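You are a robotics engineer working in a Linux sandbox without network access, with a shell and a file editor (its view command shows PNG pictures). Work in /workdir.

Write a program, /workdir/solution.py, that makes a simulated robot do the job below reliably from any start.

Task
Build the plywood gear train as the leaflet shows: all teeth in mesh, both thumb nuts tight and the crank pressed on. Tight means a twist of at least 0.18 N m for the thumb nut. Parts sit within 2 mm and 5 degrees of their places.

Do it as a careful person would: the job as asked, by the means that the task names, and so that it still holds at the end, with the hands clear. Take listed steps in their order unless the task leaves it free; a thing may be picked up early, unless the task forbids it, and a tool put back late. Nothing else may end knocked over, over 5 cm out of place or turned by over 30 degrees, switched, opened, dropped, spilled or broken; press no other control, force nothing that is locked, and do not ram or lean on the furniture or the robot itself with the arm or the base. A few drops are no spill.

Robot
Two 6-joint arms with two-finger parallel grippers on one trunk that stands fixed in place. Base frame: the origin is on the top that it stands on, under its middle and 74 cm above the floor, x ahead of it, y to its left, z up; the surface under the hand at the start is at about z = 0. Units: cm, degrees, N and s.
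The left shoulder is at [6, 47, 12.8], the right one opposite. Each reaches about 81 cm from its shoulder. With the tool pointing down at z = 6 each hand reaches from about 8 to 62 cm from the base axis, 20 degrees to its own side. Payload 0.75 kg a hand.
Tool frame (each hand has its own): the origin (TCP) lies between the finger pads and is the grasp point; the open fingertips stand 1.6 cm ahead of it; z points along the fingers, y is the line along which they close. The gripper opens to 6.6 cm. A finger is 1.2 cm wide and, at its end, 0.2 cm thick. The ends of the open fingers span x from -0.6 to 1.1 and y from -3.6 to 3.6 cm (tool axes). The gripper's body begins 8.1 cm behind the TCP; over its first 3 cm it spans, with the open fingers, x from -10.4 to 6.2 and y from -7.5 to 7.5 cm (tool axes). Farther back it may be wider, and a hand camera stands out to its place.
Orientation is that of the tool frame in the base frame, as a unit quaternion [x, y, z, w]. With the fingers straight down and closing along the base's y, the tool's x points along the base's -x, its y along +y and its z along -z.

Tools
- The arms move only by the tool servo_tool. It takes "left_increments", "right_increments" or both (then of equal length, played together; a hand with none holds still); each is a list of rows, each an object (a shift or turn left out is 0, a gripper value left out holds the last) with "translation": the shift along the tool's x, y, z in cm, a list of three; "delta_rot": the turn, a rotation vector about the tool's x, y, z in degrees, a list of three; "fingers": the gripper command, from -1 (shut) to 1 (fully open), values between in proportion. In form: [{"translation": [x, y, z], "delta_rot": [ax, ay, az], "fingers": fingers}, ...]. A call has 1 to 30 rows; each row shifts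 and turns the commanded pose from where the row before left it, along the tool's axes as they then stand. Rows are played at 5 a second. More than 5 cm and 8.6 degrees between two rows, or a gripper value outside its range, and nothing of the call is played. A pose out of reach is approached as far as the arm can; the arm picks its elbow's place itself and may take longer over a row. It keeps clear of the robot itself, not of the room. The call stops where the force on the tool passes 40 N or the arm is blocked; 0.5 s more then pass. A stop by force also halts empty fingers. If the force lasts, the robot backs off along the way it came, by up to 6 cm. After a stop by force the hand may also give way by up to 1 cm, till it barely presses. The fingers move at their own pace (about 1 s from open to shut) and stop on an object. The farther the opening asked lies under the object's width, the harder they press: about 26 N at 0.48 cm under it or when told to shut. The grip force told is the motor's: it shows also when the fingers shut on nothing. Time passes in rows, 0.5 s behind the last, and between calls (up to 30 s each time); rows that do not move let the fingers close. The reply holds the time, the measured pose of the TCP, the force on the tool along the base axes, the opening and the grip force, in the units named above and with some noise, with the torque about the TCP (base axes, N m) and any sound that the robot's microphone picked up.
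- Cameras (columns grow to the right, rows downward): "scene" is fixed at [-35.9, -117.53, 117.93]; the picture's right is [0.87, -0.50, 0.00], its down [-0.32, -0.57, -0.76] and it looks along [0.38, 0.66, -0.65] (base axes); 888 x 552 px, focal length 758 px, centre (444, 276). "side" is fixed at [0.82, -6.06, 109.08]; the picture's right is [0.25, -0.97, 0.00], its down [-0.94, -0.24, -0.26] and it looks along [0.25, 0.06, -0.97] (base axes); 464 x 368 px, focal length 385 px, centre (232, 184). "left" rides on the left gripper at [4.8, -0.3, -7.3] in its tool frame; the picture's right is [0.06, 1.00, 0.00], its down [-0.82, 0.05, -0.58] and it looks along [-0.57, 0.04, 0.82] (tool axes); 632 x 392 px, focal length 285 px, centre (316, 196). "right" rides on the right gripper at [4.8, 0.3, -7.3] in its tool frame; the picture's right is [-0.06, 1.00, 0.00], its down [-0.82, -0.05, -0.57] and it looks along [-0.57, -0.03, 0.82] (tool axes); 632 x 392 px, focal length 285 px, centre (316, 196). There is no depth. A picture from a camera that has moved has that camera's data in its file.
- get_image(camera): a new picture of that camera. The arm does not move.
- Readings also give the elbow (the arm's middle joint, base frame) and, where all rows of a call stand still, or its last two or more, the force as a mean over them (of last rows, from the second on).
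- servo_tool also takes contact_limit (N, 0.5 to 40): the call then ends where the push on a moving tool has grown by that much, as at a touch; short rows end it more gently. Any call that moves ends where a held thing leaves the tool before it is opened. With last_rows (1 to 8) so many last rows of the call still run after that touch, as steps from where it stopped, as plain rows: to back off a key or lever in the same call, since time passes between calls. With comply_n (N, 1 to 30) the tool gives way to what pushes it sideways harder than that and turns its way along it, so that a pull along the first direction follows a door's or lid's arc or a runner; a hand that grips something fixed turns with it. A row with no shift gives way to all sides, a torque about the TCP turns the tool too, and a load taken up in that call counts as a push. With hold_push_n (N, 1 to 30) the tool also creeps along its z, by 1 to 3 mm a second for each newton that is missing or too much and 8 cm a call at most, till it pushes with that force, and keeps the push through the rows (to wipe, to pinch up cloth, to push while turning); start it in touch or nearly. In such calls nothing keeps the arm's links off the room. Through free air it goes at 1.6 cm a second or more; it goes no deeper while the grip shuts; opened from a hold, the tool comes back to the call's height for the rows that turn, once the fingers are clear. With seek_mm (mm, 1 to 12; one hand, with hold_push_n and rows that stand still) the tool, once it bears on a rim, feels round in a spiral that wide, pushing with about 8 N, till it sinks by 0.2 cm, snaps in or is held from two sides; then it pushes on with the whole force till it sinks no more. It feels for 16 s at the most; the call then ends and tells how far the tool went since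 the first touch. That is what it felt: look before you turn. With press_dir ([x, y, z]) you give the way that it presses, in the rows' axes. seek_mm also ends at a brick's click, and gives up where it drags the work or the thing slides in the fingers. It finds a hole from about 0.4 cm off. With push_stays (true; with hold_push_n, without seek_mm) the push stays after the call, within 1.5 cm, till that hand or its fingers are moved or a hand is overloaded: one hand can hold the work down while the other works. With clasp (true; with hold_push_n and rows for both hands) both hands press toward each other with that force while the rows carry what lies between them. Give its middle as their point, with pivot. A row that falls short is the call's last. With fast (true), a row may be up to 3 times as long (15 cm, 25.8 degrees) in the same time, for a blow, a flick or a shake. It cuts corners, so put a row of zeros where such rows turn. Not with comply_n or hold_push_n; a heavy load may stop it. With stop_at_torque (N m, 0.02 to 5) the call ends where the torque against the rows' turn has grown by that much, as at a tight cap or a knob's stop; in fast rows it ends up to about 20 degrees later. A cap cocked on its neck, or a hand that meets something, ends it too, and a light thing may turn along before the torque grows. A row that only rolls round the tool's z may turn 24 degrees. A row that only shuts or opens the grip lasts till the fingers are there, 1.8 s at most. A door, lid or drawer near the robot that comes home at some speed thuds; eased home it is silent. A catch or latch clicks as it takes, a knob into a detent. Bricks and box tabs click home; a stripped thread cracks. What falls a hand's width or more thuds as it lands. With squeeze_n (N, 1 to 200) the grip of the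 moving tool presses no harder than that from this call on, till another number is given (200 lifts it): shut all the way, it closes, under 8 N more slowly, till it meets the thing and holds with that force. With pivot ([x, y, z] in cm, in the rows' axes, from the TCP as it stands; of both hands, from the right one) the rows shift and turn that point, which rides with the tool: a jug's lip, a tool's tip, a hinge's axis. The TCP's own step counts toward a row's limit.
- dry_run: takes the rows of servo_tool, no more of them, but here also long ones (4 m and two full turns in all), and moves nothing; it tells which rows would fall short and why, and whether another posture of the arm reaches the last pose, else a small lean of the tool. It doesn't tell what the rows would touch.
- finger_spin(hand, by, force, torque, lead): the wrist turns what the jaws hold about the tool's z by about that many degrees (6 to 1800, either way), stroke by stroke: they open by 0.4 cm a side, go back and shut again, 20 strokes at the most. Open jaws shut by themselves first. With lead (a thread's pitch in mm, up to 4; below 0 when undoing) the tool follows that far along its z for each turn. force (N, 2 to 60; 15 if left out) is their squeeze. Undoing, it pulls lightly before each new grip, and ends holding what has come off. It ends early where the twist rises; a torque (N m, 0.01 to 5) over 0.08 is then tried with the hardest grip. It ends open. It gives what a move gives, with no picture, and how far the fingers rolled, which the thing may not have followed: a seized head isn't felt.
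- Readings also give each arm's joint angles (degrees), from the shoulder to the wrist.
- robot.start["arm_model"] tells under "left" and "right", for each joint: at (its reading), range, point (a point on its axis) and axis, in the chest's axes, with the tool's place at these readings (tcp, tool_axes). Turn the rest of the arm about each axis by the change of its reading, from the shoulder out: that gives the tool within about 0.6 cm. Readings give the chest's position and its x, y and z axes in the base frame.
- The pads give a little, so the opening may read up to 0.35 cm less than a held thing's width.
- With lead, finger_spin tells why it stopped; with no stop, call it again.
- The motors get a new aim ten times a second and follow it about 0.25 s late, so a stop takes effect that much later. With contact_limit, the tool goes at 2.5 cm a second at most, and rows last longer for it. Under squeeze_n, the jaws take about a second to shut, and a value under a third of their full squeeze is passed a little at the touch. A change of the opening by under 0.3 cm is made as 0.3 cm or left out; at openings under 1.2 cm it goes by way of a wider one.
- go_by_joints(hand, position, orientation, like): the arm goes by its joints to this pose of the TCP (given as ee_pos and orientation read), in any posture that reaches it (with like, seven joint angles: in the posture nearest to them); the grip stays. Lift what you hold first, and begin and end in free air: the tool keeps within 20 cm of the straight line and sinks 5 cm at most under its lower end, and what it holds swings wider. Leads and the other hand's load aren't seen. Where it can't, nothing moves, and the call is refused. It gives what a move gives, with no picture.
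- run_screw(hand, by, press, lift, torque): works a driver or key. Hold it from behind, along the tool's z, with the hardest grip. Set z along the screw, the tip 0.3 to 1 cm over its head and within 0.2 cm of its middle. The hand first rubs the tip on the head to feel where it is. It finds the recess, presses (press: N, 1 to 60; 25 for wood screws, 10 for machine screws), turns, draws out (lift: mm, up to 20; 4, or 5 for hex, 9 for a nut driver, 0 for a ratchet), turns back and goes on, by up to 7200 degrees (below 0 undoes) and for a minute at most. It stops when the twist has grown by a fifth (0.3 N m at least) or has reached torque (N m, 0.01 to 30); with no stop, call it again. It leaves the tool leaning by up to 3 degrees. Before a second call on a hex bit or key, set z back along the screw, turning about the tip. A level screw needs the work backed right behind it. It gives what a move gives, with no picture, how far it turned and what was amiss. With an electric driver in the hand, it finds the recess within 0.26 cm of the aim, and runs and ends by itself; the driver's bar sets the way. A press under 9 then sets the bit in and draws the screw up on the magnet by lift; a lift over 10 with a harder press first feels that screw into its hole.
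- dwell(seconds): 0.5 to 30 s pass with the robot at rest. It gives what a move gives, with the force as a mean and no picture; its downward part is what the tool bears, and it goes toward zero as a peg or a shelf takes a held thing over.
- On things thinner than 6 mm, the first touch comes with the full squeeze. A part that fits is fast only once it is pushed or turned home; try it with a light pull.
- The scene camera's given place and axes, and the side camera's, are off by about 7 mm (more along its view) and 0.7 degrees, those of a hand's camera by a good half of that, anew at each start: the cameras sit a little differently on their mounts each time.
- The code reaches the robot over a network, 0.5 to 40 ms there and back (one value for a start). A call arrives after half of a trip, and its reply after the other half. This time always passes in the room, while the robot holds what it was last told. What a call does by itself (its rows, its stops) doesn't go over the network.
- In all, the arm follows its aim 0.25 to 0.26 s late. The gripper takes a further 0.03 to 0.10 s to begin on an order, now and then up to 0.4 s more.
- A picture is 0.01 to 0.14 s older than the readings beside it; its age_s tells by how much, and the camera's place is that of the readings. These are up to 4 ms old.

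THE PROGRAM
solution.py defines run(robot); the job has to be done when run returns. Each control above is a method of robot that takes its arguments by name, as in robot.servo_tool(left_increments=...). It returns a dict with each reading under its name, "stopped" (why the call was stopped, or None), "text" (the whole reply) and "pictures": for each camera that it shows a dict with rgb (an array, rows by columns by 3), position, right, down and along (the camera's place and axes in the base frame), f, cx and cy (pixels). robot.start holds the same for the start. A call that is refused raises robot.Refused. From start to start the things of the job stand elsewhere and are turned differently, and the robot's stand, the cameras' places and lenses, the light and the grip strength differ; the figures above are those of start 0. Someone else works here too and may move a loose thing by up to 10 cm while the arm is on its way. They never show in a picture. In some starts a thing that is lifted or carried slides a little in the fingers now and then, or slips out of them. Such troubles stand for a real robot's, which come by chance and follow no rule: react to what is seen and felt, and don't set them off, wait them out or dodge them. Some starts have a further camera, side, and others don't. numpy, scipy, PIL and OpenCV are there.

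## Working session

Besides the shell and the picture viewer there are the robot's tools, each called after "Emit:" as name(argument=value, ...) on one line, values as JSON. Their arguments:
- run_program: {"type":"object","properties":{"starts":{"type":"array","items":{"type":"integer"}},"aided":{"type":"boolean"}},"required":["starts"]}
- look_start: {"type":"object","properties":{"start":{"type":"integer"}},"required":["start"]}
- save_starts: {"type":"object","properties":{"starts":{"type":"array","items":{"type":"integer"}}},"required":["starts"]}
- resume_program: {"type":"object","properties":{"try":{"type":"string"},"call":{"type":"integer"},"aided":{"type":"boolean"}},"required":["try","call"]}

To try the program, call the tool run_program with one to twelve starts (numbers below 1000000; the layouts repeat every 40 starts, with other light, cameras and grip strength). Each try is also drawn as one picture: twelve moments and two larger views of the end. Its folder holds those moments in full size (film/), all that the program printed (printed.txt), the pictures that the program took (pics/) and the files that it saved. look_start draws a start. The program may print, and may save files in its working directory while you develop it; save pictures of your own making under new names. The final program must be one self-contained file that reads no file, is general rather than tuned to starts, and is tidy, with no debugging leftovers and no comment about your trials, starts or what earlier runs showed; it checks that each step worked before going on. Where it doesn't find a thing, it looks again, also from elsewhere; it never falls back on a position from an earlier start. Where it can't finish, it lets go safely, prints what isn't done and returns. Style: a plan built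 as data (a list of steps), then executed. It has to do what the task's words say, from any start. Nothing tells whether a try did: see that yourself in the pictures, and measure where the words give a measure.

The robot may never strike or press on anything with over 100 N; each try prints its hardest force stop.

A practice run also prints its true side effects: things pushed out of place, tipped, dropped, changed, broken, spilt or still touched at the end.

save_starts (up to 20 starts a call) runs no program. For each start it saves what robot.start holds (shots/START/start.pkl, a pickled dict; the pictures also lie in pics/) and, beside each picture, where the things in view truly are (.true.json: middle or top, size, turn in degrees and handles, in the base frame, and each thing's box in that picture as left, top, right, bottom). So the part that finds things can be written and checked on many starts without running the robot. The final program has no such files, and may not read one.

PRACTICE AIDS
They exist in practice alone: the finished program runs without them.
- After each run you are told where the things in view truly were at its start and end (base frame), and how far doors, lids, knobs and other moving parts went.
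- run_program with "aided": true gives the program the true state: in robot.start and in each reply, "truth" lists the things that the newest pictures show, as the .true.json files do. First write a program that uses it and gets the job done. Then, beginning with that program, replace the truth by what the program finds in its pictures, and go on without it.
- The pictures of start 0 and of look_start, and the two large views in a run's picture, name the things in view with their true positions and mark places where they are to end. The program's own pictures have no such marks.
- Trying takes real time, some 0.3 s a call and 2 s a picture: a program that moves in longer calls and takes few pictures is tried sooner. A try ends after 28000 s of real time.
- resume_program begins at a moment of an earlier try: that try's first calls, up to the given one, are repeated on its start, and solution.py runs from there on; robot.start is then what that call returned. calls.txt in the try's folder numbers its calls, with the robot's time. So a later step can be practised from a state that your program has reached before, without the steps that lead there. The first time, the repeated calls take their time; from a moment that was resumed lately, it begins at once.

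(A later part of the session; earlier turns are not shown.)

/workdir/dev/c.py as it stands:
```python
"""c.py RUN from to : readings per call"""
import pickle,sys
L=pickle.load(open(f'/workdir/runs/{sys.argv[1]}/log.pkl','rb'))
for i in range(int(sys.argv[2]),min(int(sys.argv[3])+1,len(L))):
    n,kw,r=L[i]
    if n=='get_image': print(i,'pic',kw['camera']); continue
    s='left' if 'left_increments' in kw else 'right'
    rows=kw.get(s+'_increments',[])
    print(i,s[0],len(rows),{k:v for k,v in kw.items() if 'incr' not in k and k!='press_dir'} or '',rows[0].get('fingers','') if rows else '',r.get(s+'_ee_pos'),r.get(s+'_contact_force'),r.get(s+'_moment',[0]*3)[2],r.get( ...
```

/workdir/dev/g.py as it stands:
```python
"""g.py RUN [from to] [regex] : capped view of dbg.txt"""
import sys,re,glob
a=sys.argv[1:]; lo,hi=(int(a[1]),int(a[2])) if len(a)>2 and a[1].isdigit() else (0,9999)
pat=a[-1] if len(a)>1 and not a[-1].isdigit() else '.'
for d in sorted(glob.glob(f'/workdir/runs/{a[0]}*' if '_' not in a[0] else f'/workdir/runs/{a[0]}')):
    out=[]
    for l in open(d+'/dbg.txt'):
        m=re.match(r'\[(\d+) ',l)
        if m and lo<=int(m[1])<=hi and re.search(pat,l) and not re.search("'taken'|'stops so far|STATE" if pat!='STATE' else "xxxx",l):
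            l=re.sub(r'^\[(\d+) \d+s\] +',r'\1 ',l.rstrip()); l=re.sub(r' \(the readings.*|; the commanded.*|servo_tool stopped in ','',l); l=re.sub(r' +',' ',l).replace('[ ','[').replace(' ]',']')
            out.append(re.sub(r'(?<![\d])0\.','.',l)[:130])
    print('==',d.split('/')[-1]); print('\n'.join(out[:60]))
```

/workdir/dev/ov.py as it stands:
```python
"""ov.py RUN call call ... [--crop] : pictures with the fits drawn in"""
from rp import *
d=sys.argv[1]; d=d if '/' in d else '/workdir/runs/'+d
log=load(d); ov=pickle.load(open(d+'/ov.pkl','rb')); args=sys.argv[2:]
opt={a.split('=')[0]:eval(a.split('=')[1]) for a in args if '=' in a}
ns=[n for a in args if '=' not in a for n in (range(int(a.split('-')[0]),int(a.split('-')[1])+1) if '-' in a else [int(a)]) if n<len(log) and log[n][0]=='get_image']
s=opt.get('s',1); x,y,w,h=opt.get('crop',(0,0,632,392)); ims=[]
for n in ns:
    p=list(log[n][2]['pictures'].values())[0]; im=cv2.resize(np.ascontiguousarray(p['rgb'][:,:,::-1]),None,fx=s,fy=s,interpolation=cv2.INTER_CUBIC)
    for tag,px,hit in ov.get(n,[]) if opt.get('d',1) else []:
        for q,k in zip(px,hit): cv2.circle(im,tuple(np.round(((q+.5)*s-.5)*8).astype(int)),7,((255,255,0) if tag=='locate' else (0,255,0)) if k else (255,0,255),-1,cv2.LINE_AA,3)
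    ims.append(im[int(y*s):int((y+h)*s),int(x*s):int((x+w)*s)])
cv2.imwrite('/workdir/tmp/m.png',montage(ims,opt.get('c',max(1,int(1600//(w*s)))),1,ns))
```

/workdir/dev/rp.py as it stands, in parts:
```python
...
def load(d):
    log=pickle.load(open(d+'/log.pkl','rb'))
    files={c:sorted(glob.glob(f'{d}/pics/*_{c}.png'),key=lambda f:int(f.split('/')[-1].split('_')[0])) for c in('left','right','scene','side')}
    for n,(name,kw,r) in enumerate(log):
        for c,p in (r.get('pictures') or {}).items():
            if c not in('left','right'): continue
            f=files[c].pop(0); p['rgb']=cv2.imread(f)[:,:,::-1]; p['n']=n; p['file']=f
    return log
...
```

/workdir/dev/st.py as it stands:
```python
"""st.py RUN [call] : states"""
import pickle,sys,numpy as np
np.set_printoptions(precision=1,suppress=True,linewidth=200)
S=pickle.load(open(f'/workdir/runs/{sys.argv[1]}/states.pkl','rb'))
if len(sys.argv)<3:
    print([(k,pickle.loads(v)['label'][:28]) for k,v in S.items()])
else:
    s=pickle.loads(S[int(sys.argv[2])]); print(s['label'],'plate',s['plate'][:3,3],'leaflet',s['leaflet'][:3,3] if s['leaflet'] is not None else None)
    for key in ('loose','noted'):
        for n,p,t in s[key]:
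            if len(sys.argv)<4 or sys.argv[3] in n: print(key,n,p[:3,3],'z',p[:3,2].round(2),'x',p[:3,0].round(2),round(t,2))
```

Emit:
run_program(starts=[26,27,28,29,30,31,32,33,34,35,36,37])

```text
start 26: the program ran to its end; ended at 744 s after 475 calls; force stops 0; side effects: none; picture: runs/030_start26/film.png
truly, at the start (base frame, cm): short spacer middle [22.9, 38.5, 0.6], turned -144.0 degrees; tall spacer middle [20.4, 33.4, 1.1], turned 62.0 degrees; black pillar middle [15.7, -19.3, 2.1], turned -92.0 degrees; black pillar middle [16.9, -28.6, 2.1], turned 101.0 degrees; blue gear middle [30.7, 32.8, 2.2], turned 23.0 degrees; yellow gear middle [47.9, 19.9, 0.9], turned 92.0 degrees; green gear middle [59.4, 32.2, 0.9], turned -126.0 degrees; red gear middle [26.4, -26.0, 0.9], turned 125.0 degrees; gear bridge middle [50.3, -2.2, 1.7], turned -97.0 degrees; thumb nut middle [54.6, -17.9, 0.7], turned -7.0 degrees; thumb nut middle [26.8, -36.9, 0.7], turned -105.0 degrees; orange crank middle [37.9, -24.8, 1.0], turned 125.0 degrees; bridge rest middle [50.3, -2.2, 0.7], turned -97.0 degrees; leaflet middle [68.7, 2.2, 13.3], turned -92.0 degrees
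truly, at the end (base frame, cm): short spacer middle [35.0, -0.5, 2.4], turned -154.0 degrees; tall spacer middle [35.0, -6.1, 2.9], turned -46.0 degrees; black pillar middle [35.0, 11.2, 3.9], turned -94.0 degrees; black pillar middle [35.0, -11.2, 3.9], turned 136.0 degrees; blue gear middle [29.1, 2.1, 4.0], turned 29.0 degrees; yellow gear middle [35.0, 5.5, 2.7], turned 95.0 degrees; green gear middle [35.0, -0.5, 3.8], turned -155.0 degrees; red gear middle [35.0, -6.1, 4.9], turned 156.0 degrees; gear bridge middle [35.0, 0.0, 6.2], turned -90.0 degrees; thumb nut middle [35.0, 11.2, 7.2], turned 61.0 degrees; thumb nut middle [35.0, -11.2, 7.2], turned -82.0 degrees; orange crank middle [29.1, 0.9, 6.3], turned -90.0 degrees
0 troubles

start 27: the program ran to its end; ended at 784 s after 498 calls; force stops 0; side effects: none; picture: runs/030_start27/film.png
truly, at the start (base frame, cm): short spacer middle [40.1, 27.4, 0.6], turned -41.0 degrees; tall spacer middle [23.8, 52.5, 1.1], turned -86.0 degrees; black pillar middle [24.4, -17.1, 2.1], turned -151.0 degrees; black pillar middle [38.0, -14.6, 2.1], turned -148.0 degrees; blue gear middle [49.6, 20.0, 2.2], turned -111.0 degrees; yellow gear middle [5.0, 13.4, 0.9], turned -137.0 degrees; green gear middle [23.9, 31.3, 0.9], turned 34.0 degrees; red gear middle [14.3, -6.6, 0.9], turned -104.0 degrees; gear bridge middle [46.4, 1.3, 1.7], turned -86.0 degrees; thumb nut middle [33.7, -26.7, 0.7], turned 111.0 degrees; thumb nut middle [39.5, -21.8, 0.7], turned -83.0 degrees; orange crank middle [50.2, -16.7, 1.0], turned 160.0 degrees; bridge rest middle [46.4, 1.3, 0.7], turned -86.0 degrees; leaflet middle [70.3, 13.4, 13.3], turned -93.0 degrees
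truly, at the end (base frame, cm): short spacer middle [35.0, 4.5, 2.4], turned -40.0 degrees; tall spacer middle [35.0, -1.1, 2.9], turned -73.0 degrees; black pillar middle [35.0, -6.2, 3.9], turned -115.0 degrees; black pillar middle [35.0, 16.2, 3.9], turned -157.0 degrees; blue gear middle [29.1, 7.1, 4.0], turned -109.0 degrees; yellow gear middle [35.0, 10.5, 2.7], turned -132.0 degrees; green gear middle [35.0, 4.5, 3.8], turned 31.0 degrees; red gear middle [35.0, -1.1, 4.9], turned -106.0 degrees; gear bridge middle [35.0, 5.0, 6.2], turned -90.0 degrees; thumb nut middle [35.0, -6.2, 7.2], turned -179.0 degrees; thumb nut middle [35.0, 16.2, 7.2], turned -53.0 degrees; orange crank middle [29.1, 5.9, 6.3], turned -91.0 degrees
0 troubles

start 28: the program ran to its end; ended at 701 s after 446 calls; force stops 0; side effects: none; picture: runs/030_start28/film.png
truly, at the start (base frame, cm): short spacer middle [17.2, 0.9, 0.6], turned 114.0 degrees; tall spacer middle [18.3, 33.8, 1.1], turned 125.0 degrees; black pillar middle [39.2, -36.6, 2.1], turned 127.0 degrees; black pillar middle [39.7, -21.2, 2.1], turned 96.0 degrees; blue gear middle [20.7, 15.5, 2.2], turned 163.0 degrees; yellow gear middle [46.1, 14.9, 0.9], turned 122.0 degrees; green gear middle [45.0, 29.0, 0.9], turned -53.0 degrees; red gear middle [30.9, -23.8, 0.9], turned 30.0 degrees; gear bridge middle [48.3, -7.6, 1.7], turned -70.0 degrees; thumb nut middle [17.4, -6.4, 0.7], turned 56.0 degrees; thumb nut middle [40.7, -25.9, 0.7], turned -131.0 degrees; orange crank middle [14.6, -16.3, 1.0], turned 31.0 degrees; bridge rest middle [48.3, -7.6, 0.7], turned -70.0 degrees; leaflet middle [67.8, 1.5, 13.3], turned -96.0 degrees
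truly, at the end (base frame, cm): short spacer middle [35.0, -5.5, 2.4], turned 112.0 degrees; tall spacer middle [35.0, -11.1, 2.9], turned 148.0 degrees; black pillar middle [35.0, -16.2, 3.9], turned 176.0 degrees; black pillar middle [35.0, 6.2, 3.9], turned 110.0 degrees; blue gear middle [29.1, -2.9, 4.0], turned 163.0 degrees; yellow gear middle [35.0, 0.5, 2.7], turned 108.0 degrees; green gear middle [35.0, -5.5, 3.8], turned -91.0 degrees; red gear middle [35.0, -11.1, 4.9], turned 23.0 degrees; gear bridge middle [35.0, -5.0, 6.2], turned -90.0 degrees; thumb nut middle [35.0, 6.2, 7.2], turned 73.0 degrees; thumb nut middle [35.0, -16.2, 7.2], turned -102.0 degrees; orange crank middle [29.1, -4.1, 6.3], turned -91.0 degrees
0 troubles

start 29: the program ran to its end; ended at 703 s after 423 calls; force stops 0; side effects: none; picture: runs/030_start29/film.png
truly, at the start (base frame, cm): short spacer middle [25.5, 24.3, 0.6], turned 114.0 degrees; tall spacer middle [24.9, 34.2, 1.1], turned 169.0 degrees; black pillar middle [23.9, -36.5, 2.1], turned -147.0 degrees; black pillar middle [16.3, -24.2, 2.1], turned -154.0 degrees; blue gear middle [6.7, 16.6, 2.2], turned -150.0 degrees; yellow gear middle [38.4, 21.2, 0.9], turned 0.0 degrees; green gear middle [50.8, 34.1, 0.9], turned -13.0 degrees; red gear middle [13.2, -8.6, 0.9], turned -3.0 degrees; gear bridge middle [40.6, -1.8, 1.7], turned -90.0 degrees; thumb nut middle [24.4, -27.4, 0.7], turned -135.0 degrees; thumb nut middle [4.8, -16.4, 0.7], turned -5.0 degrees; orange crank middle [24.9, -15.7, 1.0], turned -50.0 degrees; bridge rest middle [40.6, -1.8, 0.7], turned -90.0 degrees; leaflet middle [57.4, 3.2, 13.3], turned -99.0 degrees
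truly, at the end (base frame, cm): short spacer middle [30.0, 4.5, 2.4], turned 103.0 degrees; tall spacer middle [30.0, -1.1, 2.9], turned 125.0 degrees; black pillar middle [23.9, -36.5, 2.1], turned -147.0 degrees; black pillar middle [16.3, -24.2, 2.1], turned -154.0 degrees; blue gear middle [24.1, 7.1, 4.0], turned -144.0 degrees; yellow gear middle [30.0, 10.5, 2.7], turned -38.0 degrees; green gear middle [39.3, 16.0, 1.8], turned -157.0 degrees; red gear middle [13.2, -8.6, 0.9], turned -3.0 degrees; gear bridge middle [40.6, -1.8, 1.7], turned -90.0 degrees; thumb nut middle [24.4, -27.4, 0.7], turned -135.0 degrees; thumb nut middle [4.8, -16.4, 0.7], turned -5.0 degrees; orange crank middle [24.9, -15.7, 1.0], turned -50.0 degrees
Stopped, because the green gear was not found. Not done: mount the green gear on the middle axle; mount the red gear on the right axle; mount the pillar on the left stud; mount the pillar on the right stud; mount the bridge on the studs; mount the thumb nut on the left stud; tighten the thumb nut on the left stud; mount the thumb nut on the right stud; tighten the thumb nut on the right stud; mount the crank on the shaft; press the crank on the shaft
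7 troubles

start 30: the program ran to its end; ended at 814 s after 510 calls; force stops 0; side effects: none; picture: runs/030_start30/film.png
truly, at the start (base frame, cm): short spacer middle [24.9, 21.9, 0.6], turned -152.0 degrees; tall spacer middle [25.3, 15.9, 1.1], turned -56.0 degrees; black pillar middle [32.1, -27.9, 2.1], turned 138.0 degrees; black pillar middle [32.1, -48.4, 2.1], turned -151.0 degrees; blue gear middle [13.6, 34.5, 2.2], turned 93.0 degrees; yellow gear middle [15.3, 6.7, 0.9], turned -96.0 degrees; green gear middle [46.5, 15.5, 0.9], turned -46.0 degrees; red gear middle [11.7, -10.3, 0.9], turned 112.0 degrees; gear bridge middle [50.4, -5.9, 1.7], turned -88.0 degrees; thumb nut middle [21.3, -8.0, 0.7], turned -165.0 degrees; thumb nut middle [28.9, -34.0, 0.7], turned -14.0 degrees; orange crank middle [15.0, -34.3, 1.0], turned 45.0 degrees; bridge rest middle [50.4, -5.9, 0.7], turned -88.0 degrees; leaflet middle [67.8, -7.9, 13.3], turned -90.0 degrees
truly, at the end (base frame, cm): short spacer middle [35.0, -5.5, 2.4], turned -165.0 degrees; tall spacer middle [35.0, -11.1, 2.9], turned -56.0 degrees; black pillar middle [35.0, 6.2, 3.9], turned 150.0 degrees; black pillar middle [35.0, -16.2, 3.9], turned -79.0 degrees; blue gear middle [29.1, -2.9, 4.0], turned 139.0 degrees; yellow gear middle [35.0, 0.5, 2.7], turned -108.0 degrees; green gear middle [35.0, -5.5, 3.8], turned -54.0 degrees; red gear middle [35.0, -11.1, 4.9], turned 120.0 degrees; gear bridge middle [35.0, -5.0, 6.2], turned -90.0 degrees; thumb nut middle [35.0, 6.2, 7.2], turned -135.0 degrees; thumb nut middle [35.0, -16.2, 7.2], turned 14.0 degrees; orange crank middle [29.1, -4.1, 6.3], turned -90.0 degrees
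0 troubles

start 31: the program ran to its end; ended at 715 s after 457 calls; force stops 0; side effects: none; picture: runs/030_start31/film.png
truly, at the start (base frame, cm): short spacer middle [26.4, 38.0, 0.6], turned 64.0 degrees; tall spacer middle [28.9, 13.0, 1.1], turned 67.0 degrees; black pillar middle [38.8, -27.5, 2.1], turned 139.0 degrees; black pillar middle [32.6, -49.9, 2.1], turned 149.0 degrees; blue gear middle [47.5, 11.7, 2.2], turned -167.0 degrees; yellow gear middle [33.4, 25.6, 0.9], turned 120.0 degrees; green gear middle [7.6, 25.1, 0.9], turned -164.0 degrees; red gear middle [16.8, -32.5, 0.9], turned -49.0 degrees; gear bridge middle [44.6, -8.8, 1.7], turned -89.0 degrees; thumb nut middle [32.6, -33.2, 0.7], turned -90.0 degrees; thumb nut middle [25.6, -42.7, 0.7], turned 127.0 degrees; orange crank middle [43.0, -36.9, 1.0], turned -158.0 degrees; bridge rest middle [44.6, -8.8, 0.7], turned -89.0 degrees; leaflet middle [63.2, -9.5, 13.3], turned -88.0 degrees
truly, at the end (base frame, cm): black pillar middle [35.0, 6.2, 3.9], turned 164.0 degrees; black pillar middle [35.0, -16.2, 3.9], turned -136.0 degrees; blue gear middle [29.1, -2.9, 4.0], turned -172.0 degrees; yellow gear middle [35.0, 0.5, 2.7], turned 109.0 degrees; green gear middle [35.0, -5.5, 3.8], turned -143.0 degrees; red gear middle [35.0, -11.1, 4.9], turned -30.0 degrees; gear bridge middle [35.0, -5.0, 6.2], turned -90.0 degrees; thumb nut middle [35.0, 6.2, 7.2], turned -55.0 degrees; thumb nut middle [35.0, -16.2, 7.2], turned 159.0 degrees; orange crank middle [29.1, -4.1, 6.3], turned -90.0 degrees
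1 troubles

start 32: the program ran to its end; ended at 755 s after 483 calls; force stops 0; side effects: none; picture: runs/030_start32/film.png
truly, at the start (base frame, cm): short spacer middle [45.1, 9.5, 0.6], turned -136.0 degrees; tall spacer middle [11.1, 33.3, 1.1], turned -130.0 degrees; black pillar middle [31.8, -20.0, 2.1], turned -50.0 degrees; black pillar middle [10.8, -0.7, 2.1], turned -97.0 degrees; blue gear middle [10.4, 16.4, 2.2], turned -149.0 degrees; yellow gear middle [30.2, 43.8, 0.9], turned -90.0 degrees; green gear middle [31.5, 28.8, 0.9], turned -69.0 degrees; red gear middle [33.3, -43.0, 0.9], turned -15.0 degrees; gear bridge middle [39.2, -7.2, 1.7], turned -86.0 degrees; thumb nut middle [25.3, -23.1, 0.7], turned -46.0 degrees; thumb nut middle [14.9, -32.2, 0.7], turned 37.0 degrees; orange crank middle [35.0, -28.4, 1.0], turned 71.0 degrees; bridge rest middle [39.2, -7.2, 0.7], turned -86.0 degrees; leaflet middle [60.3, -2.6, 13.3], turned -88.0 degrees
truly, at the end (base frame, cm): short spacer middle [30.0, -0.5, 2.4], turned -146.0 degrees; tall spacer middle [30.0, -6.1, 2.9], turned -71.0 degrees; black pillar middle [30.0, -11.3, 3.9], turned -2.0 degrees; black pillar middle [30.0, 11.1, 3.9], turned -97.0 degrees; blue gear middle [24.1, 2.1, 4.0], turned -156.0 degrees; yellow gear middle [30.0, 5.5, 2.7], turned -119.0 degrees; green gear middle [30.0, -0.5, 3.8], turned -66.0 degrees; red gear middle [30.0, -6.1, 4.9], turned 7.0 degrees; gear bridge middle [30.0, 0.0, 6.2], turned -90.0 degrees; thumb nut middle [30.0, 11.2, 7.2], turned -89.0 degrees; thumb nut middle [30.0, -11.2, 7.2], turned 49.0 degrees; orange crank middle [24.1, 0.9, 6.3], turned -89.0 degrees
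1 troubles

start 33: the program ran to its end; ended at 781 s after 490 calls; force stops 0; side effects: none; picture: runs/030_start33/film.png
truly, at the start (base frame, cm): short spacer middle [38.7, 6.6, 0.6], turned 160.0 degrees; tall spacer middle [16.3, 20.4, 1.1], turned 18.0 degrees; black pillar middle [16.6, -3.7, 2.1], turned -114.0 degrees; black pillar middle [18.7, -54.9, 2.1], turned -121.0 degrees; blue gear middle [19.6, 7.8, 2.2], turned -7.0 degrees; yellow gear middle [19.5, -16.1, 0.9], turned 55.0 degrees; green gear middle [26.9, 27.2, 0.9], turned 30.0 degrees; red gear middle [33.7, -40.1, 0.9], turned 117.0 degrees; gear bridge middle [47.1, -10.0, 1.7], turned -92.0 degrees; thumb nut middle [15.3, -34.0, 0.7], turned 71.0 degrees; thumb nut middle [19.3, -28.7, 0.7], turned 96.0 degrees; orange crank middle [46.5, -37.7, 1.0], turned 83.0 degrees; leaflet middle [67.1, -21.1, 13.3], turned -83.0 degrees; bridge rest middle [47.1, -10.0, 0.7], turned -92.0 degrees
truly, at the end (base frame, cm): tall spacer middle [35.0, -16.1, 2.9], turned -5.0 degrees; black pillar middle [35.0, 1.2, 3.9], turned -114.0 degrees; black pillar middle [35.0, -21.2, 3.9], turned -36.0 degrees; blue gear middle [29.1, -7.9, 4.0], turned -8.0 degrees; yellow gear middle [35.0, -4.5, 2.7], turned 48.0 degrees; green gear middle [35.0, -10.5, 3.8], turned 11.0 degrees; red gear middle [35.0, -16.1, 4.9], turned 124.0 degrees; gear bridge middle [35.0, -10.0, 6.2], turned -90.0 degrees; thumb nut middle [35.0, -21.2, 7.2], turned 92.0 degrees; thumb nut middle [35.0, 1.2, 7.2], turned 105.0 degrees; orange crank middle [29.1, -9.0, 6.3], turned -90.0 degrees
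0 troubles

start 34: the program ran to its end; ended at 717 s after 464 calls; force stops 0; side effects: none; picture: runs/030_start34/film.png
truly, at the start (base frame, cm): short spacer middle [12.9, 18.4, 0.6], turned -155.0 degrees; tall spacer middle [17.5, 33.9, 1.1], turned -5.0 degrees; black pillar middle [17.3, -16.9, 2.1], turned -71.0 degrees; black pillar middle [47.3, -5.9, 2.1], turned -107.0 degrees; blue gear middle [10.5, 27.4, 2.2], turned 110.0 degrees; yellow gear middle [30.4, 24.7, 0.9], turned -86.0 degrees; green gear middle [43.5, 27.8, 0.9], turned 126.0 degrees; red gear middle [19.4, -35.6, 0.9], turned -105.0 degrees; gear bridge middle [40.1, -11.8, 1.7], turned -95.0 degrees; thumb nut middle [25.8, -19.7, 0.7], turned -143.0 degrees; thumb nut middle [2.2, -31.5, 0.7], turned -34.0 degrees; orange crank middle [46.5, -20.9, 1.0], turned -166.0 degrees; bridge rest middle [40.1, -11.8, 0.7], turned -95.0 degrees; leaflet middle [62.9, -1.8, 13.3], turned -96.0 degrees
truly, at the end (base frame, cm): short spacer middle [30.0, -0.5, 2.4], turned -156.0 degrees; tall spacer middle [30.0, -6.1, 2.9], turned 100.0 degrees; black pillar middle [30.0, -11.2, 3.9], turned -70.0 degrees; black pillar middle [30.0, 11.2, 3.9], turned -71.0 degrees; blue gear middle [24.1, 2.1, 4.0], turned 111.0 degrees; yellow gear middle [30.0, 5.5, 2.7], turned -180.0 degrees; green gear middle [30.0, -0.5, 3.8], turned 126.0 degrees; red gear middle [30.0, -6.1, 4.9], turned -100.0 degrees; gear bridge middle [30.0, 0.0, 6.2], turned -90.0 degrees; thumb nut middle [30.0, 11.2, 7.2], turned -134.0 degrees; thumb nut middle [-5.6, -30.0, 0.7], turned -38.0 degrees; orange crank middle [46.5, -20.9, 1.0], turned -166.0 degrees; bridge rest middle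 [40.1, -11.8, 0.7], turned -95.0 degrees
Stopped, because no way was found to bring the thumb nut. Not done: mount the thumb nut on the right stud; tighten the thumb nut on the right stud; mount the crank on the shaft; press the crank on the shaft
9 troubles

start 35: the program ran to its end; ended at 747 s after 484 calls; force stops 0; side effects: none; picture: runs/030_start35/film.png
truly, at the start (base frame, cm): short spacer middle [31.9, 14.5, 0.6], turned 132.0 degrees; tall spacer middle [19.3, 11.4, 1.1], turned -50.0 degrees; black pillar middle [35.0, -30.3, 2.1], turned -145.0 degrees; black pillar middle [30.3, -23.5, 2.1], turned -110.0 degrees; blue gear middle [54.3, 35.7, 2.2], turned 24.0 degrees; yellow gear middle [20.4, 29.0, 0.9], turned 89.0 degrees; green gear middle [43.0, 20.2, 0.9], turned -46.0 degrees; red gear middle [44.5, -40.0, 0.9], turned -106.0 degrees; gear bridge middle [44.3, -9.4, 1.7], turned -91.0 degrees; thumb nut middle [24.4, -28.7, 0.7], turned 119.0 degrees; thumb nut middle [18.9, -50.6, 0.7], turned -97.0 degrees; orange crank middle [24.2, -37.7, 1.0], turned -5.0 degrees; bridge rest middle [44.3, -9.4, 0.7], turned -91.0 degrees; leaflet middle [64.6, -7.5, 13.3], turned -90.0 degrees
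truly, at the end (base frame, cm): short spacer middle [35.0, -5.5, 2.4], turned 131.0 degrees; tall spacer middle [35.0, -11.1, 2.9], turned -38.0 degrees; black pillar middle [35.0, -16.2, 3.9], turned -98.0 degrees; black pillar middle [35.0, 6.2, 3.9], turned -98.0 degrees; blue gear middle [29.1, -2.9, 4.0], turned 27.0 degrees; yellow gear middle [35.0, 0.5, 2.7], turned 60.0 degrees; green gear middle [35.0, -5.5, 3.8], turned -49.0 degrees; red gear middle [35.0, -11.1, 4.9], turned -82.0 degrees; gear bridge middle [35.0, -5.0, 6.2], turned -90.0 degrees; thumb nut middle [35.0, 6.2, 7.2], turned 137.0 degrees; thumb nut middle [35.0, -16.2, 7.2], turned -65.0 degrees; orange crank middle [29.1, -4.0, 6.3], turned -90.0 degrees
0 troubles

start 36: the program ran to its end; ended at 717 s after 467 calls; force stops 0; side effects: none; picture: runs/030_start36/film.png
truly, at the start (base frame, cm): short spacer middle [23.5, 15.6, 0.6], turned -39.0 degrees; tall spacer middle [12.8, 26.5, 1.1], turned -124.0 degrees; black pillar middle [30.5, -34.6, 2.1], turned -114.0 degrees; black pillar middle [28.8, -41.6, 2.1], turned 68.0 degrees; blue gear middle [5.1, 26.4, 2.2], turned -15.0 degrees; yellow gear middle [37.2, 17.7, 0.9], turned 2.0 degrees; green gear middle [36.1, 39.8, 0.9], turned 132.0 degrees; red gear middle [42.9, -28.3, 0.9], turned -35.0 degrees; gear bridge middle [43.0, -8.0, 1.7], turned -101.0 degrees; thumb nut middle [10.8, -4.7, 0.7], turned 173.0 degrees; thumb nut middle [21.0, -23.9, 0.7], turned -90.0 degrees; orange crank middle [13.4, -14.8, 1.0], turned 29.0 degrees; bridge rest middle [43.0, -8.0, 0.7], turned -101.0 degrees; leaflet middle [65.4, -6.1, 13.3], turned -87.0 degrees
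truly, at the end (base frame, cm): short spacer middle [30.0, -5.5, 2.4], turned -50.0 degrees; tall spacer middle [30.0, -11.1, 2.9], turned -121.0 degrees; black pillar middle [30.0, 6.2, 3.9], turned -89.0 degrees; black pillar middle [30.0, -16.2, 3.9], turned 116.0 degrees; blue gear middle [24.1, -2.9, 4.0], turned 0.0 degrees; yellow gear middle [30.0, 0.5, 2.7], turned -48.0 degrees; green gear middle [30.0, -5.5, 3.8], turned 96.0 degrees; red gear middle [30.0, -11.1, 4.9], turned -4.0 degrees; gear bridge middle [30.0, -5.0, 6.2], turned -90.0 degrees; thumb nut middle [30.0, 6.2, 7.2], turned -178.0 degrees; thumb nut middle [30.0, -16.2, 7.2], turned -62.0 degrees; orange crank middle [24.1, -4.1, 6.3], turned -92.0 degrees
0 troubles

start 37: the program ran to its end; ended at 749 s after 483 calls; force stops 0; side effects: none; picture: runs/030_start37/film.png
truly, at the start (base frame, cm): short spacer middle [22.5, 12.3, 0.6], turned 23.0 degrees; tall spacer middle [16.2, 3.1, 1.1], turned 46.0 degrees; black pillar middle [19.8, -21.3, 2.1], turned 73.0 degrees; black pillar middle [13.3, -24.5, 2.1], turned 59.0 degrees; blue gear middle [32.5, 31.4, 2.2], turned -177.0 degrees; yellow gear middle [8.3, 27.1, 0.9], turned 100.0 degrees; green gear middle [49.0, 21.6, 0.9], turned -102.0 degrees; red gear middle [50.5, -35.0, 0.9], turned -130.0 degrees; gear bridge middle [45.0, 0.1, 1.7], turned -97.0 degrees; thumb nut middle [43.3, -23.7, 0.7], turned -47.0 degrees; thumb nut middle [33.2, -43.5, 0.7], turned -139.0 degrees; orange crank middle [50.1, -22.1, 1.0], turned 173.0 degrees; bridge rest middle [45.0, 0.1, 0.7], turned -97.0 degrees; leaflet middle [67.5, -6.4, 13.3], turned -91.0 degrees
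truly, at the end (base frame, cm): short spacer middle [35.0, -5.5, 2.4], turned 22.0 degrees; tall spacer middle [35.0, -11.1, 2.9], turned 47.0 degrees; black pillar middle [35.0, 6.2, 3.9], turned 83.0 degrees; black pillar middle [35.0, -16.2, 3.9], turned 82.0 degrees; blue gear middle [29.1, -2.9, 4.0], turned -180.0 degrees; yellow gear middle [35.0, 0.5, 2.7], turned 96.0 degrees; green gear middle [35.0, -5.5, 3.8], turned -122.0 degrees; red gear middle [35.0, -11.1, 4.9], turned -81.0 degrees; gear bridge middle [35.0, -5.0, 6.2], turned -90.0 degrees; thumb nut middle [35.0, 6.2, 7.2], turned -58.0 degrees; thumb nut middle [35.0, -16.2, 7.2], turned -117.0 degrees; orange crank middle [29.1, -4.1, 6.3], turned -90.0 degrees
1 troubles
```

```bash
cd /workdir; python dev/g.py 030 'TROUBLE|STOPPED.*(force|left)|REACH|REFUSED|RETRY' | cut -c1-110; for s in 26 27 28 30 31 32 33 35 36 37; do python dev/g.py 030_start$s 'twisted|  press|^\S+ \S+ press' | tail -n +2 | awk '{printf "%s %s %s | ", $2,$3,($2=="press"?$NF:"")}'; echo; done
```

```text
== 030_start26
318 STOPPED row 17 (left hand): the torque grew by the amount asked
== 030_start27
239 RETRY mount the bridge on the studs
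334 STOPPED row 16 (left hand): the torque grew by the amount asked
== 030_start28
305 STOPPED row 18 (left hand): the torque grew by the amount asked
== 030_start29
45 TROUBLE the tall spacer is no longer where it was
123 STOPPED row 15 (left hand): the held thing left the tool
123 TROUBLE the left arm was stopped: stopped in row 15 (left hand): the held thing left the tool
182 TROUBLE the green gear was not found
241 TROUBLE the green gear was not found
300 TROUBLE the green gear was not found
359 TROUBLE the green gear was not found
418 TROUBLE the green gear was not found
== 030_start30
342 STOPPED row 18 (left hand): the torque grew by the amount asked
== 030_start31
44 TROUBLE the tall spacer is no longer where it was
326 STOPPED row 20 (left hand): the torque grew by the amount asked
== 030_start32
168 RETRY mount the red gear on the right axle
323 STOPPED row 21 (left hand): the torque grew by the amount asked
420 TROUBLE the crank is no longer where it was
== 030_start33
342 STOPPED row 18 (left hand): the torque grew by the amount asked
== 030_start34
93 TROUBLE the yellow gear is no longer where it was
121 TROUBLE the yellow gear is no longer where it was
195 TROUBLE the green gear is no longer where it was
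407 STOPPED row 17 (left hand): the torque grew by the amount asked
429 STOPPED row 5 (right hand): the held thing left the tool
429 TROUBLE the right arm was stopped: stopped in row 5 (right hand): the held thing left the tool
435 TROUBLE no way was found to bring the thumb nut
441 TROUBLE no way was found to bring the thumb nut
447 REACH w 19 (row 19: joint 1 at its end (1 is at the shoulder); short by 1.1 cm and 5.0 degrees)
447 TROUBLE the right arm cannot get where it is to go
453 TROUBLE no way was found to bring the thumb nut
459 TROUBLE no way was found to bring the thumb nut
== 030_start35
313 STOPPED row 17 (left hand): the torque grew by the amount asked
== 030_start36
301 STOPPED row 15 (left hand): the torque grew by the amount asked
== 030_start37
39 RETRY mount the short spacer on the middle axle
155 TROUBLE the red gear is no longer where it was
326 STOPPED row 21 (left hand): the torque grew by the amount asked
twisted .31  | twisted .33  | press 15 1.58 | press 22 1.58 | press 30 snap | 
twisted .31  | twisted .29  | press 15 snap | 
twisted .35  | twisted .27  | press 15 1.6 | press 22 snap | 
twisted .32  | twisted .2  | twisted .31  | press 15 1.59 | press 22 snap | 
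twisted .24  | twisted .25  | press 15 snap | 
twisted .33  | twisted .32  | press 15 1.6 | press 22 1.6 | press 30 snap | 
twisted .3  | twisted .33  | press 15 snap | 
twisted .28  | twisted .31  | press 15 snap | 
twisted .29  | twisted .29  | press 15 1.6 | press 22 snap | 
twisted .31  | twisted .3  | press 15 1.55 | press 22 snap | 
```

```bash
cd /workdir; python dev/h.py 030_start29 | cut -c1-300; python dev/h.py 030_start34 | cut -c1-400; python dev/g.py 030_start29 90 135
```

```text
== 030_start29
short spacer: 22:s1l0*(1,93,.95)(1,93,.96)
tall spacer: 43:s1l0*(1,12,.11) !45:where it was 51:s1l0*(1,107,.96)(1,107,.96)
yellow gear: 74:s1l0*(1,220,.8)(1,213,.87)
blue gear: 95:s1l0*(1,123,.79)(1,99,.84)
green gear: 115:s1l0*(1,215,.78)(1,206,.84) STOPP !123:the measured one S S S S S S S S S S S S S S S S S S S S S S S S !182:was not found S S S S S S S S S S S S S S S S S S S S S S S S !241:was not found S S S S S S S S S S S S S S S S S S S S S S S S !300:was not found S S S S S S S S S S S S S S

== 030_start34 S S S S S S S S S S S S S S
short spacer: 51:s1l0*(1,94,.97)(1,94,.97)
tall spacer: 72:s1l-12*(1,94,.92)(1,102,.94)
yellow gear: 91:s1l0*(1,141,.53) !93:where it was S S S S S S S S 119:s1l0*(1,142,.57) !121:where it was S S S S S S S S 147:s1l0*(1,150,.61)(1,190,.86)
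blue gear: 169:s1l0*(1,116,.75)(1,103,.84)
green gear: 193:s1l0*(1,17,.07) !195:where it was 201:s1l0*(1,196,.79)(1,199,.9)
red gear: 227:s1r0*(1,132,.78)(1,125,.87)
pillar: 251:s1r10(1,130,.96)(1,118,.87) 265:s1l0*(1,128,.95)(1,119,.88)
pillar: 286:s1r10*(1,128,.94)(1,122,.9)
bridge: 309:s1r0*(1,238,.86)(1,279,1.0)
thumb nut: 333:s1r0(1,91,.95)(1,96,1.0) 345:s1l0*(1,94,.98)(1,96,1.0)
tighten the thumb nut: STOPP
thumb nut: 419:s1r-22(1,52,.68)(1,70,.92) STOPP !429:the measured one !435:the thumb nut !441:the thumb nut REACH !447:is to go !453:the thumb nut !459:the thumb nut
== 030_start29
90 hold 193 .86 [. -. . . .13 .03]
90 locate 170 .89 [. -.03 -.01 -.11 .09 -.85] []
90 level .0 4.34
92 sink -.31 [.13 .11] [2.2 -2.8 12.6]
95 locate 358 .85 [. -.01 -.05 -.15 .09 -.65] []
95 inspect 186 .84 [.07 -.03 -.15 .02 .09 -1.55]
95 transfer blue gear 1 [6. 16.1 -.1] left 0 2.2 .4 True
97 refit 1 123 .79 [-.16 .56 -. .2 -.28 2.85] [5.89 16.71 -.14]
99 refit 1 99 .84 [.23 .08 .05 .47 -.57 .74] [6.11 16.79 -.09]
99 settle .211 [-.17 -.07 -.18 .17 .17 -.55]
100 settle .117 [-.04 -.03 -.17 -.24 .04 -.06]
101 closed 2.07 2.2
104 hold 92 .79 [. .04 .01 -1. .34 -.08]
104 locate 483 .85 [.02 -.08 -.03 -.22 -.23 -.9] []
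106 hold 96 .82 [-. .01 . -.11 .01 -.07]
106 locate 451 .85 [-.01 -.05 . -.12 -.14 -.7] []
106 settle .133 [-.08 .02 .23 .33 .22 .19]
107 settle .042 [-.03 -. -.04 .04 .05 .11]
108 sink -.07 [.04 -.03] [1. -2.1 4.6]
109 hold 97 .83 [.01 . -.02 -. -.02 -.07]
109 locate 435 .87 [-.04 -.03 .03 -.14 -.05 -.65] []
109 level .2 2.06
111 hold 98 .84 [. -. -. .09 .14 .04]
111 locate 396 .87 [-.03 -.05 -.02 -.19 .03 -.62] []
111 settle .038 [.02 . -.19 -.04 .31 .16]
112 sink -.24 [.01 -.02] [-.5 -1.4 6.9]
115 locate 505 .79 [.01 -. -.05 -.02 .03 -.37] []
115 inspect 116 .78 [-.01 -.02 -.09 .37 -.15 -.25]
115 transfer green gear 1 [50.3 33.9 -.1] left 0 4.55 .5 True
117 refit 1 215 .78 [-.1 .53 -.12 -.27 .58 1.24] [50.16 34.48 -.22]
119 refit 1 206 .84 [.08 .2 .01 .4 .25 1.04] [50.24 34.68 -.21]
119 settle .237 [-.12 -.19 -.08 -.35 .1 -.92]
120 settle .08 [.02 -.05 -.07 -.28 -.42 -.06]
121 closed 4.35 4.55
123 STOPPED row 15 (left hand): the held thing left the tool
123 TROUBLE the left arm was stopped: stopped in row 15 (left hand): the held thing left the tool
129 locate 830 .79 [.08 .02 -.12 .4 -.09 .48] []
131 locate 955 .86 [.1 .07 -.04 -.35 .21 .03] [-.21]
133 locate 768 .8 [.05 -.08 .05 -.14 -.43 -.11] [-.27]
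133 search ['green gear']
135 locate 675 .65 [-.07 -.29 .02 .4 .12 .04] [.44 .22]
135 search ['green gear']
```

```bash
cd /workdir/dev; python c.py 030_start29 121 124; python c.py 030_start34 425 430; python ov.py 030_start29 129 131 133 s=0.8 c=3 d=0; cp ../tmp/m.png ../tmp/m1.png; python ov.py 030_start34 93 121 149 421 423 435 s=0.8 c=3; python -c "
import cv2,numpy as np
cv2.imwrite('/workdir/tmp/m.png',np.vstack([cv2.imread('/workdir/tmp/m1.png'),cv2.imread('/workdir/tmp/m.png')]))"
```

```text
121 l 1  -1.0 [51.23, 34.14, 2.64] [2.7, -0.3, -0.6] -0.05 4.35 32.5  
122 l 2   [51.21, 34.18, 4.5] [-0.4, 0.7, -5.3] -0.06 4.35 32.8  
123 l 19   [28.36, 10.13, 11.75] [0.7, -1.7, 0.9] -0.1 0.0 25.9 e commanded pose is now the measured one 
124 l 3   [28.31, 10.21, 11.74] [-0.7, 1.3, -0.5] -0.02 0.0 25.9  
425 r 2   [2.75, -31.89, 2.39] [-0.8, 7.1, -2.0] 0.16 4.18 0.0  
426 r 2   [2.69, -32.0, 2.41] [-0.5, 2.5, -1.5] 0.15 4.18 0.1  
427 r 1  -1.0 [2.69, -32.08, 2.42] [-0.3, 7.2, 0.9] 0.08 2.66 32.8  
428 r 2   [2.72, -32.13, 4.28] [-1.2, -1.4, -6.8] 0.03 2.66 33.5  
429 r 18   [3.6, -30.44, 11.27] [-0.9, 2.9, 1.0] -0.05 0.0 22.7 e commanded pose is now the measured one 
430 r 3   [3.59, -30.45, 11.26] [0.3, -1.1, 1.1] 0.04 0.0 23.2  
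```

View /workdir/tmp/m.png

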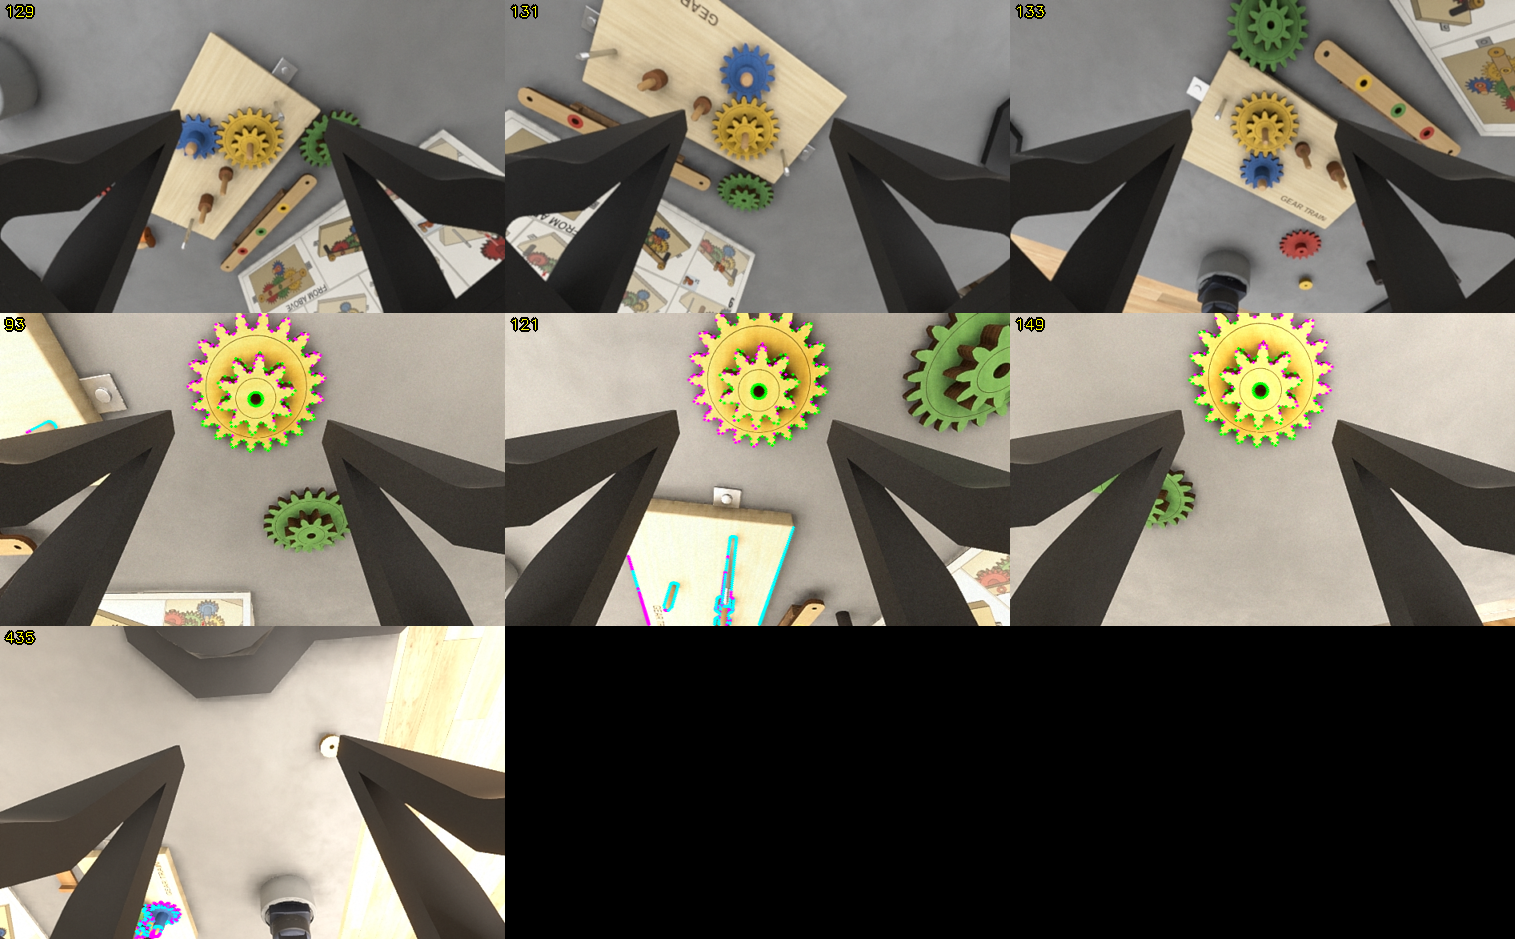

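```bash
cd /workdir/dev; python st.py 030_start34 | tr ')' '\n' | tail -7; python st.py 030_start34 441 nut; python - <<'E'
import pickle,glob,numpy as np
s=pickle.load(open('/workdir/shots/0/start.pkl','rb'))
for h in('left','right'):
    m=s['arm_model'][h]; print(h,[(j['at'],j['range']) for j in m['joints']] if 'joints' in m else m)
W=[]
for d in sorted(glob.glob('/workdir/runs/0[23]*/states.pkl')):
    S=pickle.load(open(d,'rb')); st=pickle.loads(next(iter(S.values())))
    W.append((d.split('start')[1].split('/')[0],*[int(a['white'][1]) for a in st['arms']]))
print(sorted(set(W),key=lambda w:-max(w[1:])))
E
```

```text
, (366, 'tighten tighten the thumb nu'
, (419, 'mount mount the thumb nut on'
, (435, 'mount mount the thumb nut on'
, (441, 'mount mount the thumb nut on'
, (453, 'mount mount the thumb nut on'
, (459, 'mount mount the thumb nut on'
]
mount mount the thumb nut on the right stud plate [30.1 -1.   1.8] leaflet [54.2 -1.2  0. ]
loose thumb nut [27.9  3.7  2.9] z [-0.9  0.3 -0. ] x [-0.3 -0.9  0. ] 0.07
left {'at': [51.48, 17.02, 0.0, 57.6, 0.06, 106.62, 51.2], 'range': [[-175.0, 175.0], [-104.0, 70.0], [0.0, 0.0], [2.0, 178.0], [-175.0, 175.0], [-105.0, 126.0], [-175.0, 175.0]], 'point': [[6.0, 47.0, -4.8], [6.0, 47.0, 0.0], [6.0, 47.0, 0.0], [15.02, 35.67, 26.95], [27.03, 20.59, 32.25], [33.03, 13.04, 34.9], [32.88, 13.21, 24.43]], 'axis': [[0.0, 0.0, -1.0], [0.7824, 0.6228, 0.0], [0.0, 0.0, 0.0], [0.7824, 0.6228, 0.0], [-0.6005, 0.7544, -0.2651], [0.7825, 0.6226, -0.001], [0.0143, -0.0164, 0.9998]], 'slides': [False, False, False, False, False, False, False], 'tcp': [32.75, 13.37, 14.93], 'tool_axes': [[-0.9999, 0.0042, 0.0136], [0.0044, 0.9999, 0.0164], [-0.0135, 0.0164, -0.9998]]}
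right {'at': [51.23, 13.11, 0.0, 70.41, 0.12, 97.71, 50.8], 'range': [[-175.0, 175.0], [-104.0, 70.0], [0.0, 0.0], [2.0, 178.0], [-175.0, 175.0], [-105.0, 126.0], [-175.0, 175.0]], 'point': [[6.0, -47.0, -4.8], [6.0, -47.0, 0.0], [6.0, -47.0, 0.0], [13.89, -37.17, 27.87], [26.34, -21.68, 30.12], [32.56, -13.93, 31.25], [32.4, -14.09, 20.78]], 'axis': [[0.0, 0.0, 1.0], [-0.7797, 0.6261, 0.0], [0.0, 0.0, 0.0], [-0.7797, 0.6261, 0.0], [0.6222, 0.7747, 0.1127], [-0.7798, 0.626, 0.002], [-0.0151, -0.0155, -0.9998]], 'slides': [False, False, False, False, False, False, False], 'tcp': [32.27, -14.24, 11.28], 'tool_axes': [[-0.9999, -0.0069, 0.0144], [-0.0071, 0.9999, -0.0154], [-0.0143, -0.0155, -0.9998]]}
[('34', 187, 201), ('28', 185, 189), ('30', 167, 186), ('5', 148, 181), ('26', 177, 131), ('27', 147, 176), ('20', 175, 160), ('7', 156, 174), ('7', 157, 174), ('32', 149, 172), ('37', 138, 170), ('23', 142, 168), ('35', 154, 167), ('17', 147, 166), ('0', 165, 150), ('2', 148, 164), ('31', 151, 163), ('8', 149, 160), ('1', 155, 160), ('8', 147, 159), ('1', 155, 159), ('15', 134, 157), ('24', 141, 156), ('4', 156, 153), ('9', 141, 155), ('14', 132, 155), ('25', 154, 154), ('33', 150, 146), ('12', 149, 143), ('3', 147, 141), ('21', 147, 141), ('3', 147, 140), ('22', 147, 144), ('19', 132, 146), ('10', 140, 142), ('29', 140, 141), ('13', 140, 135), ('36', 133, 138), ('16', 133, 136)]
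```

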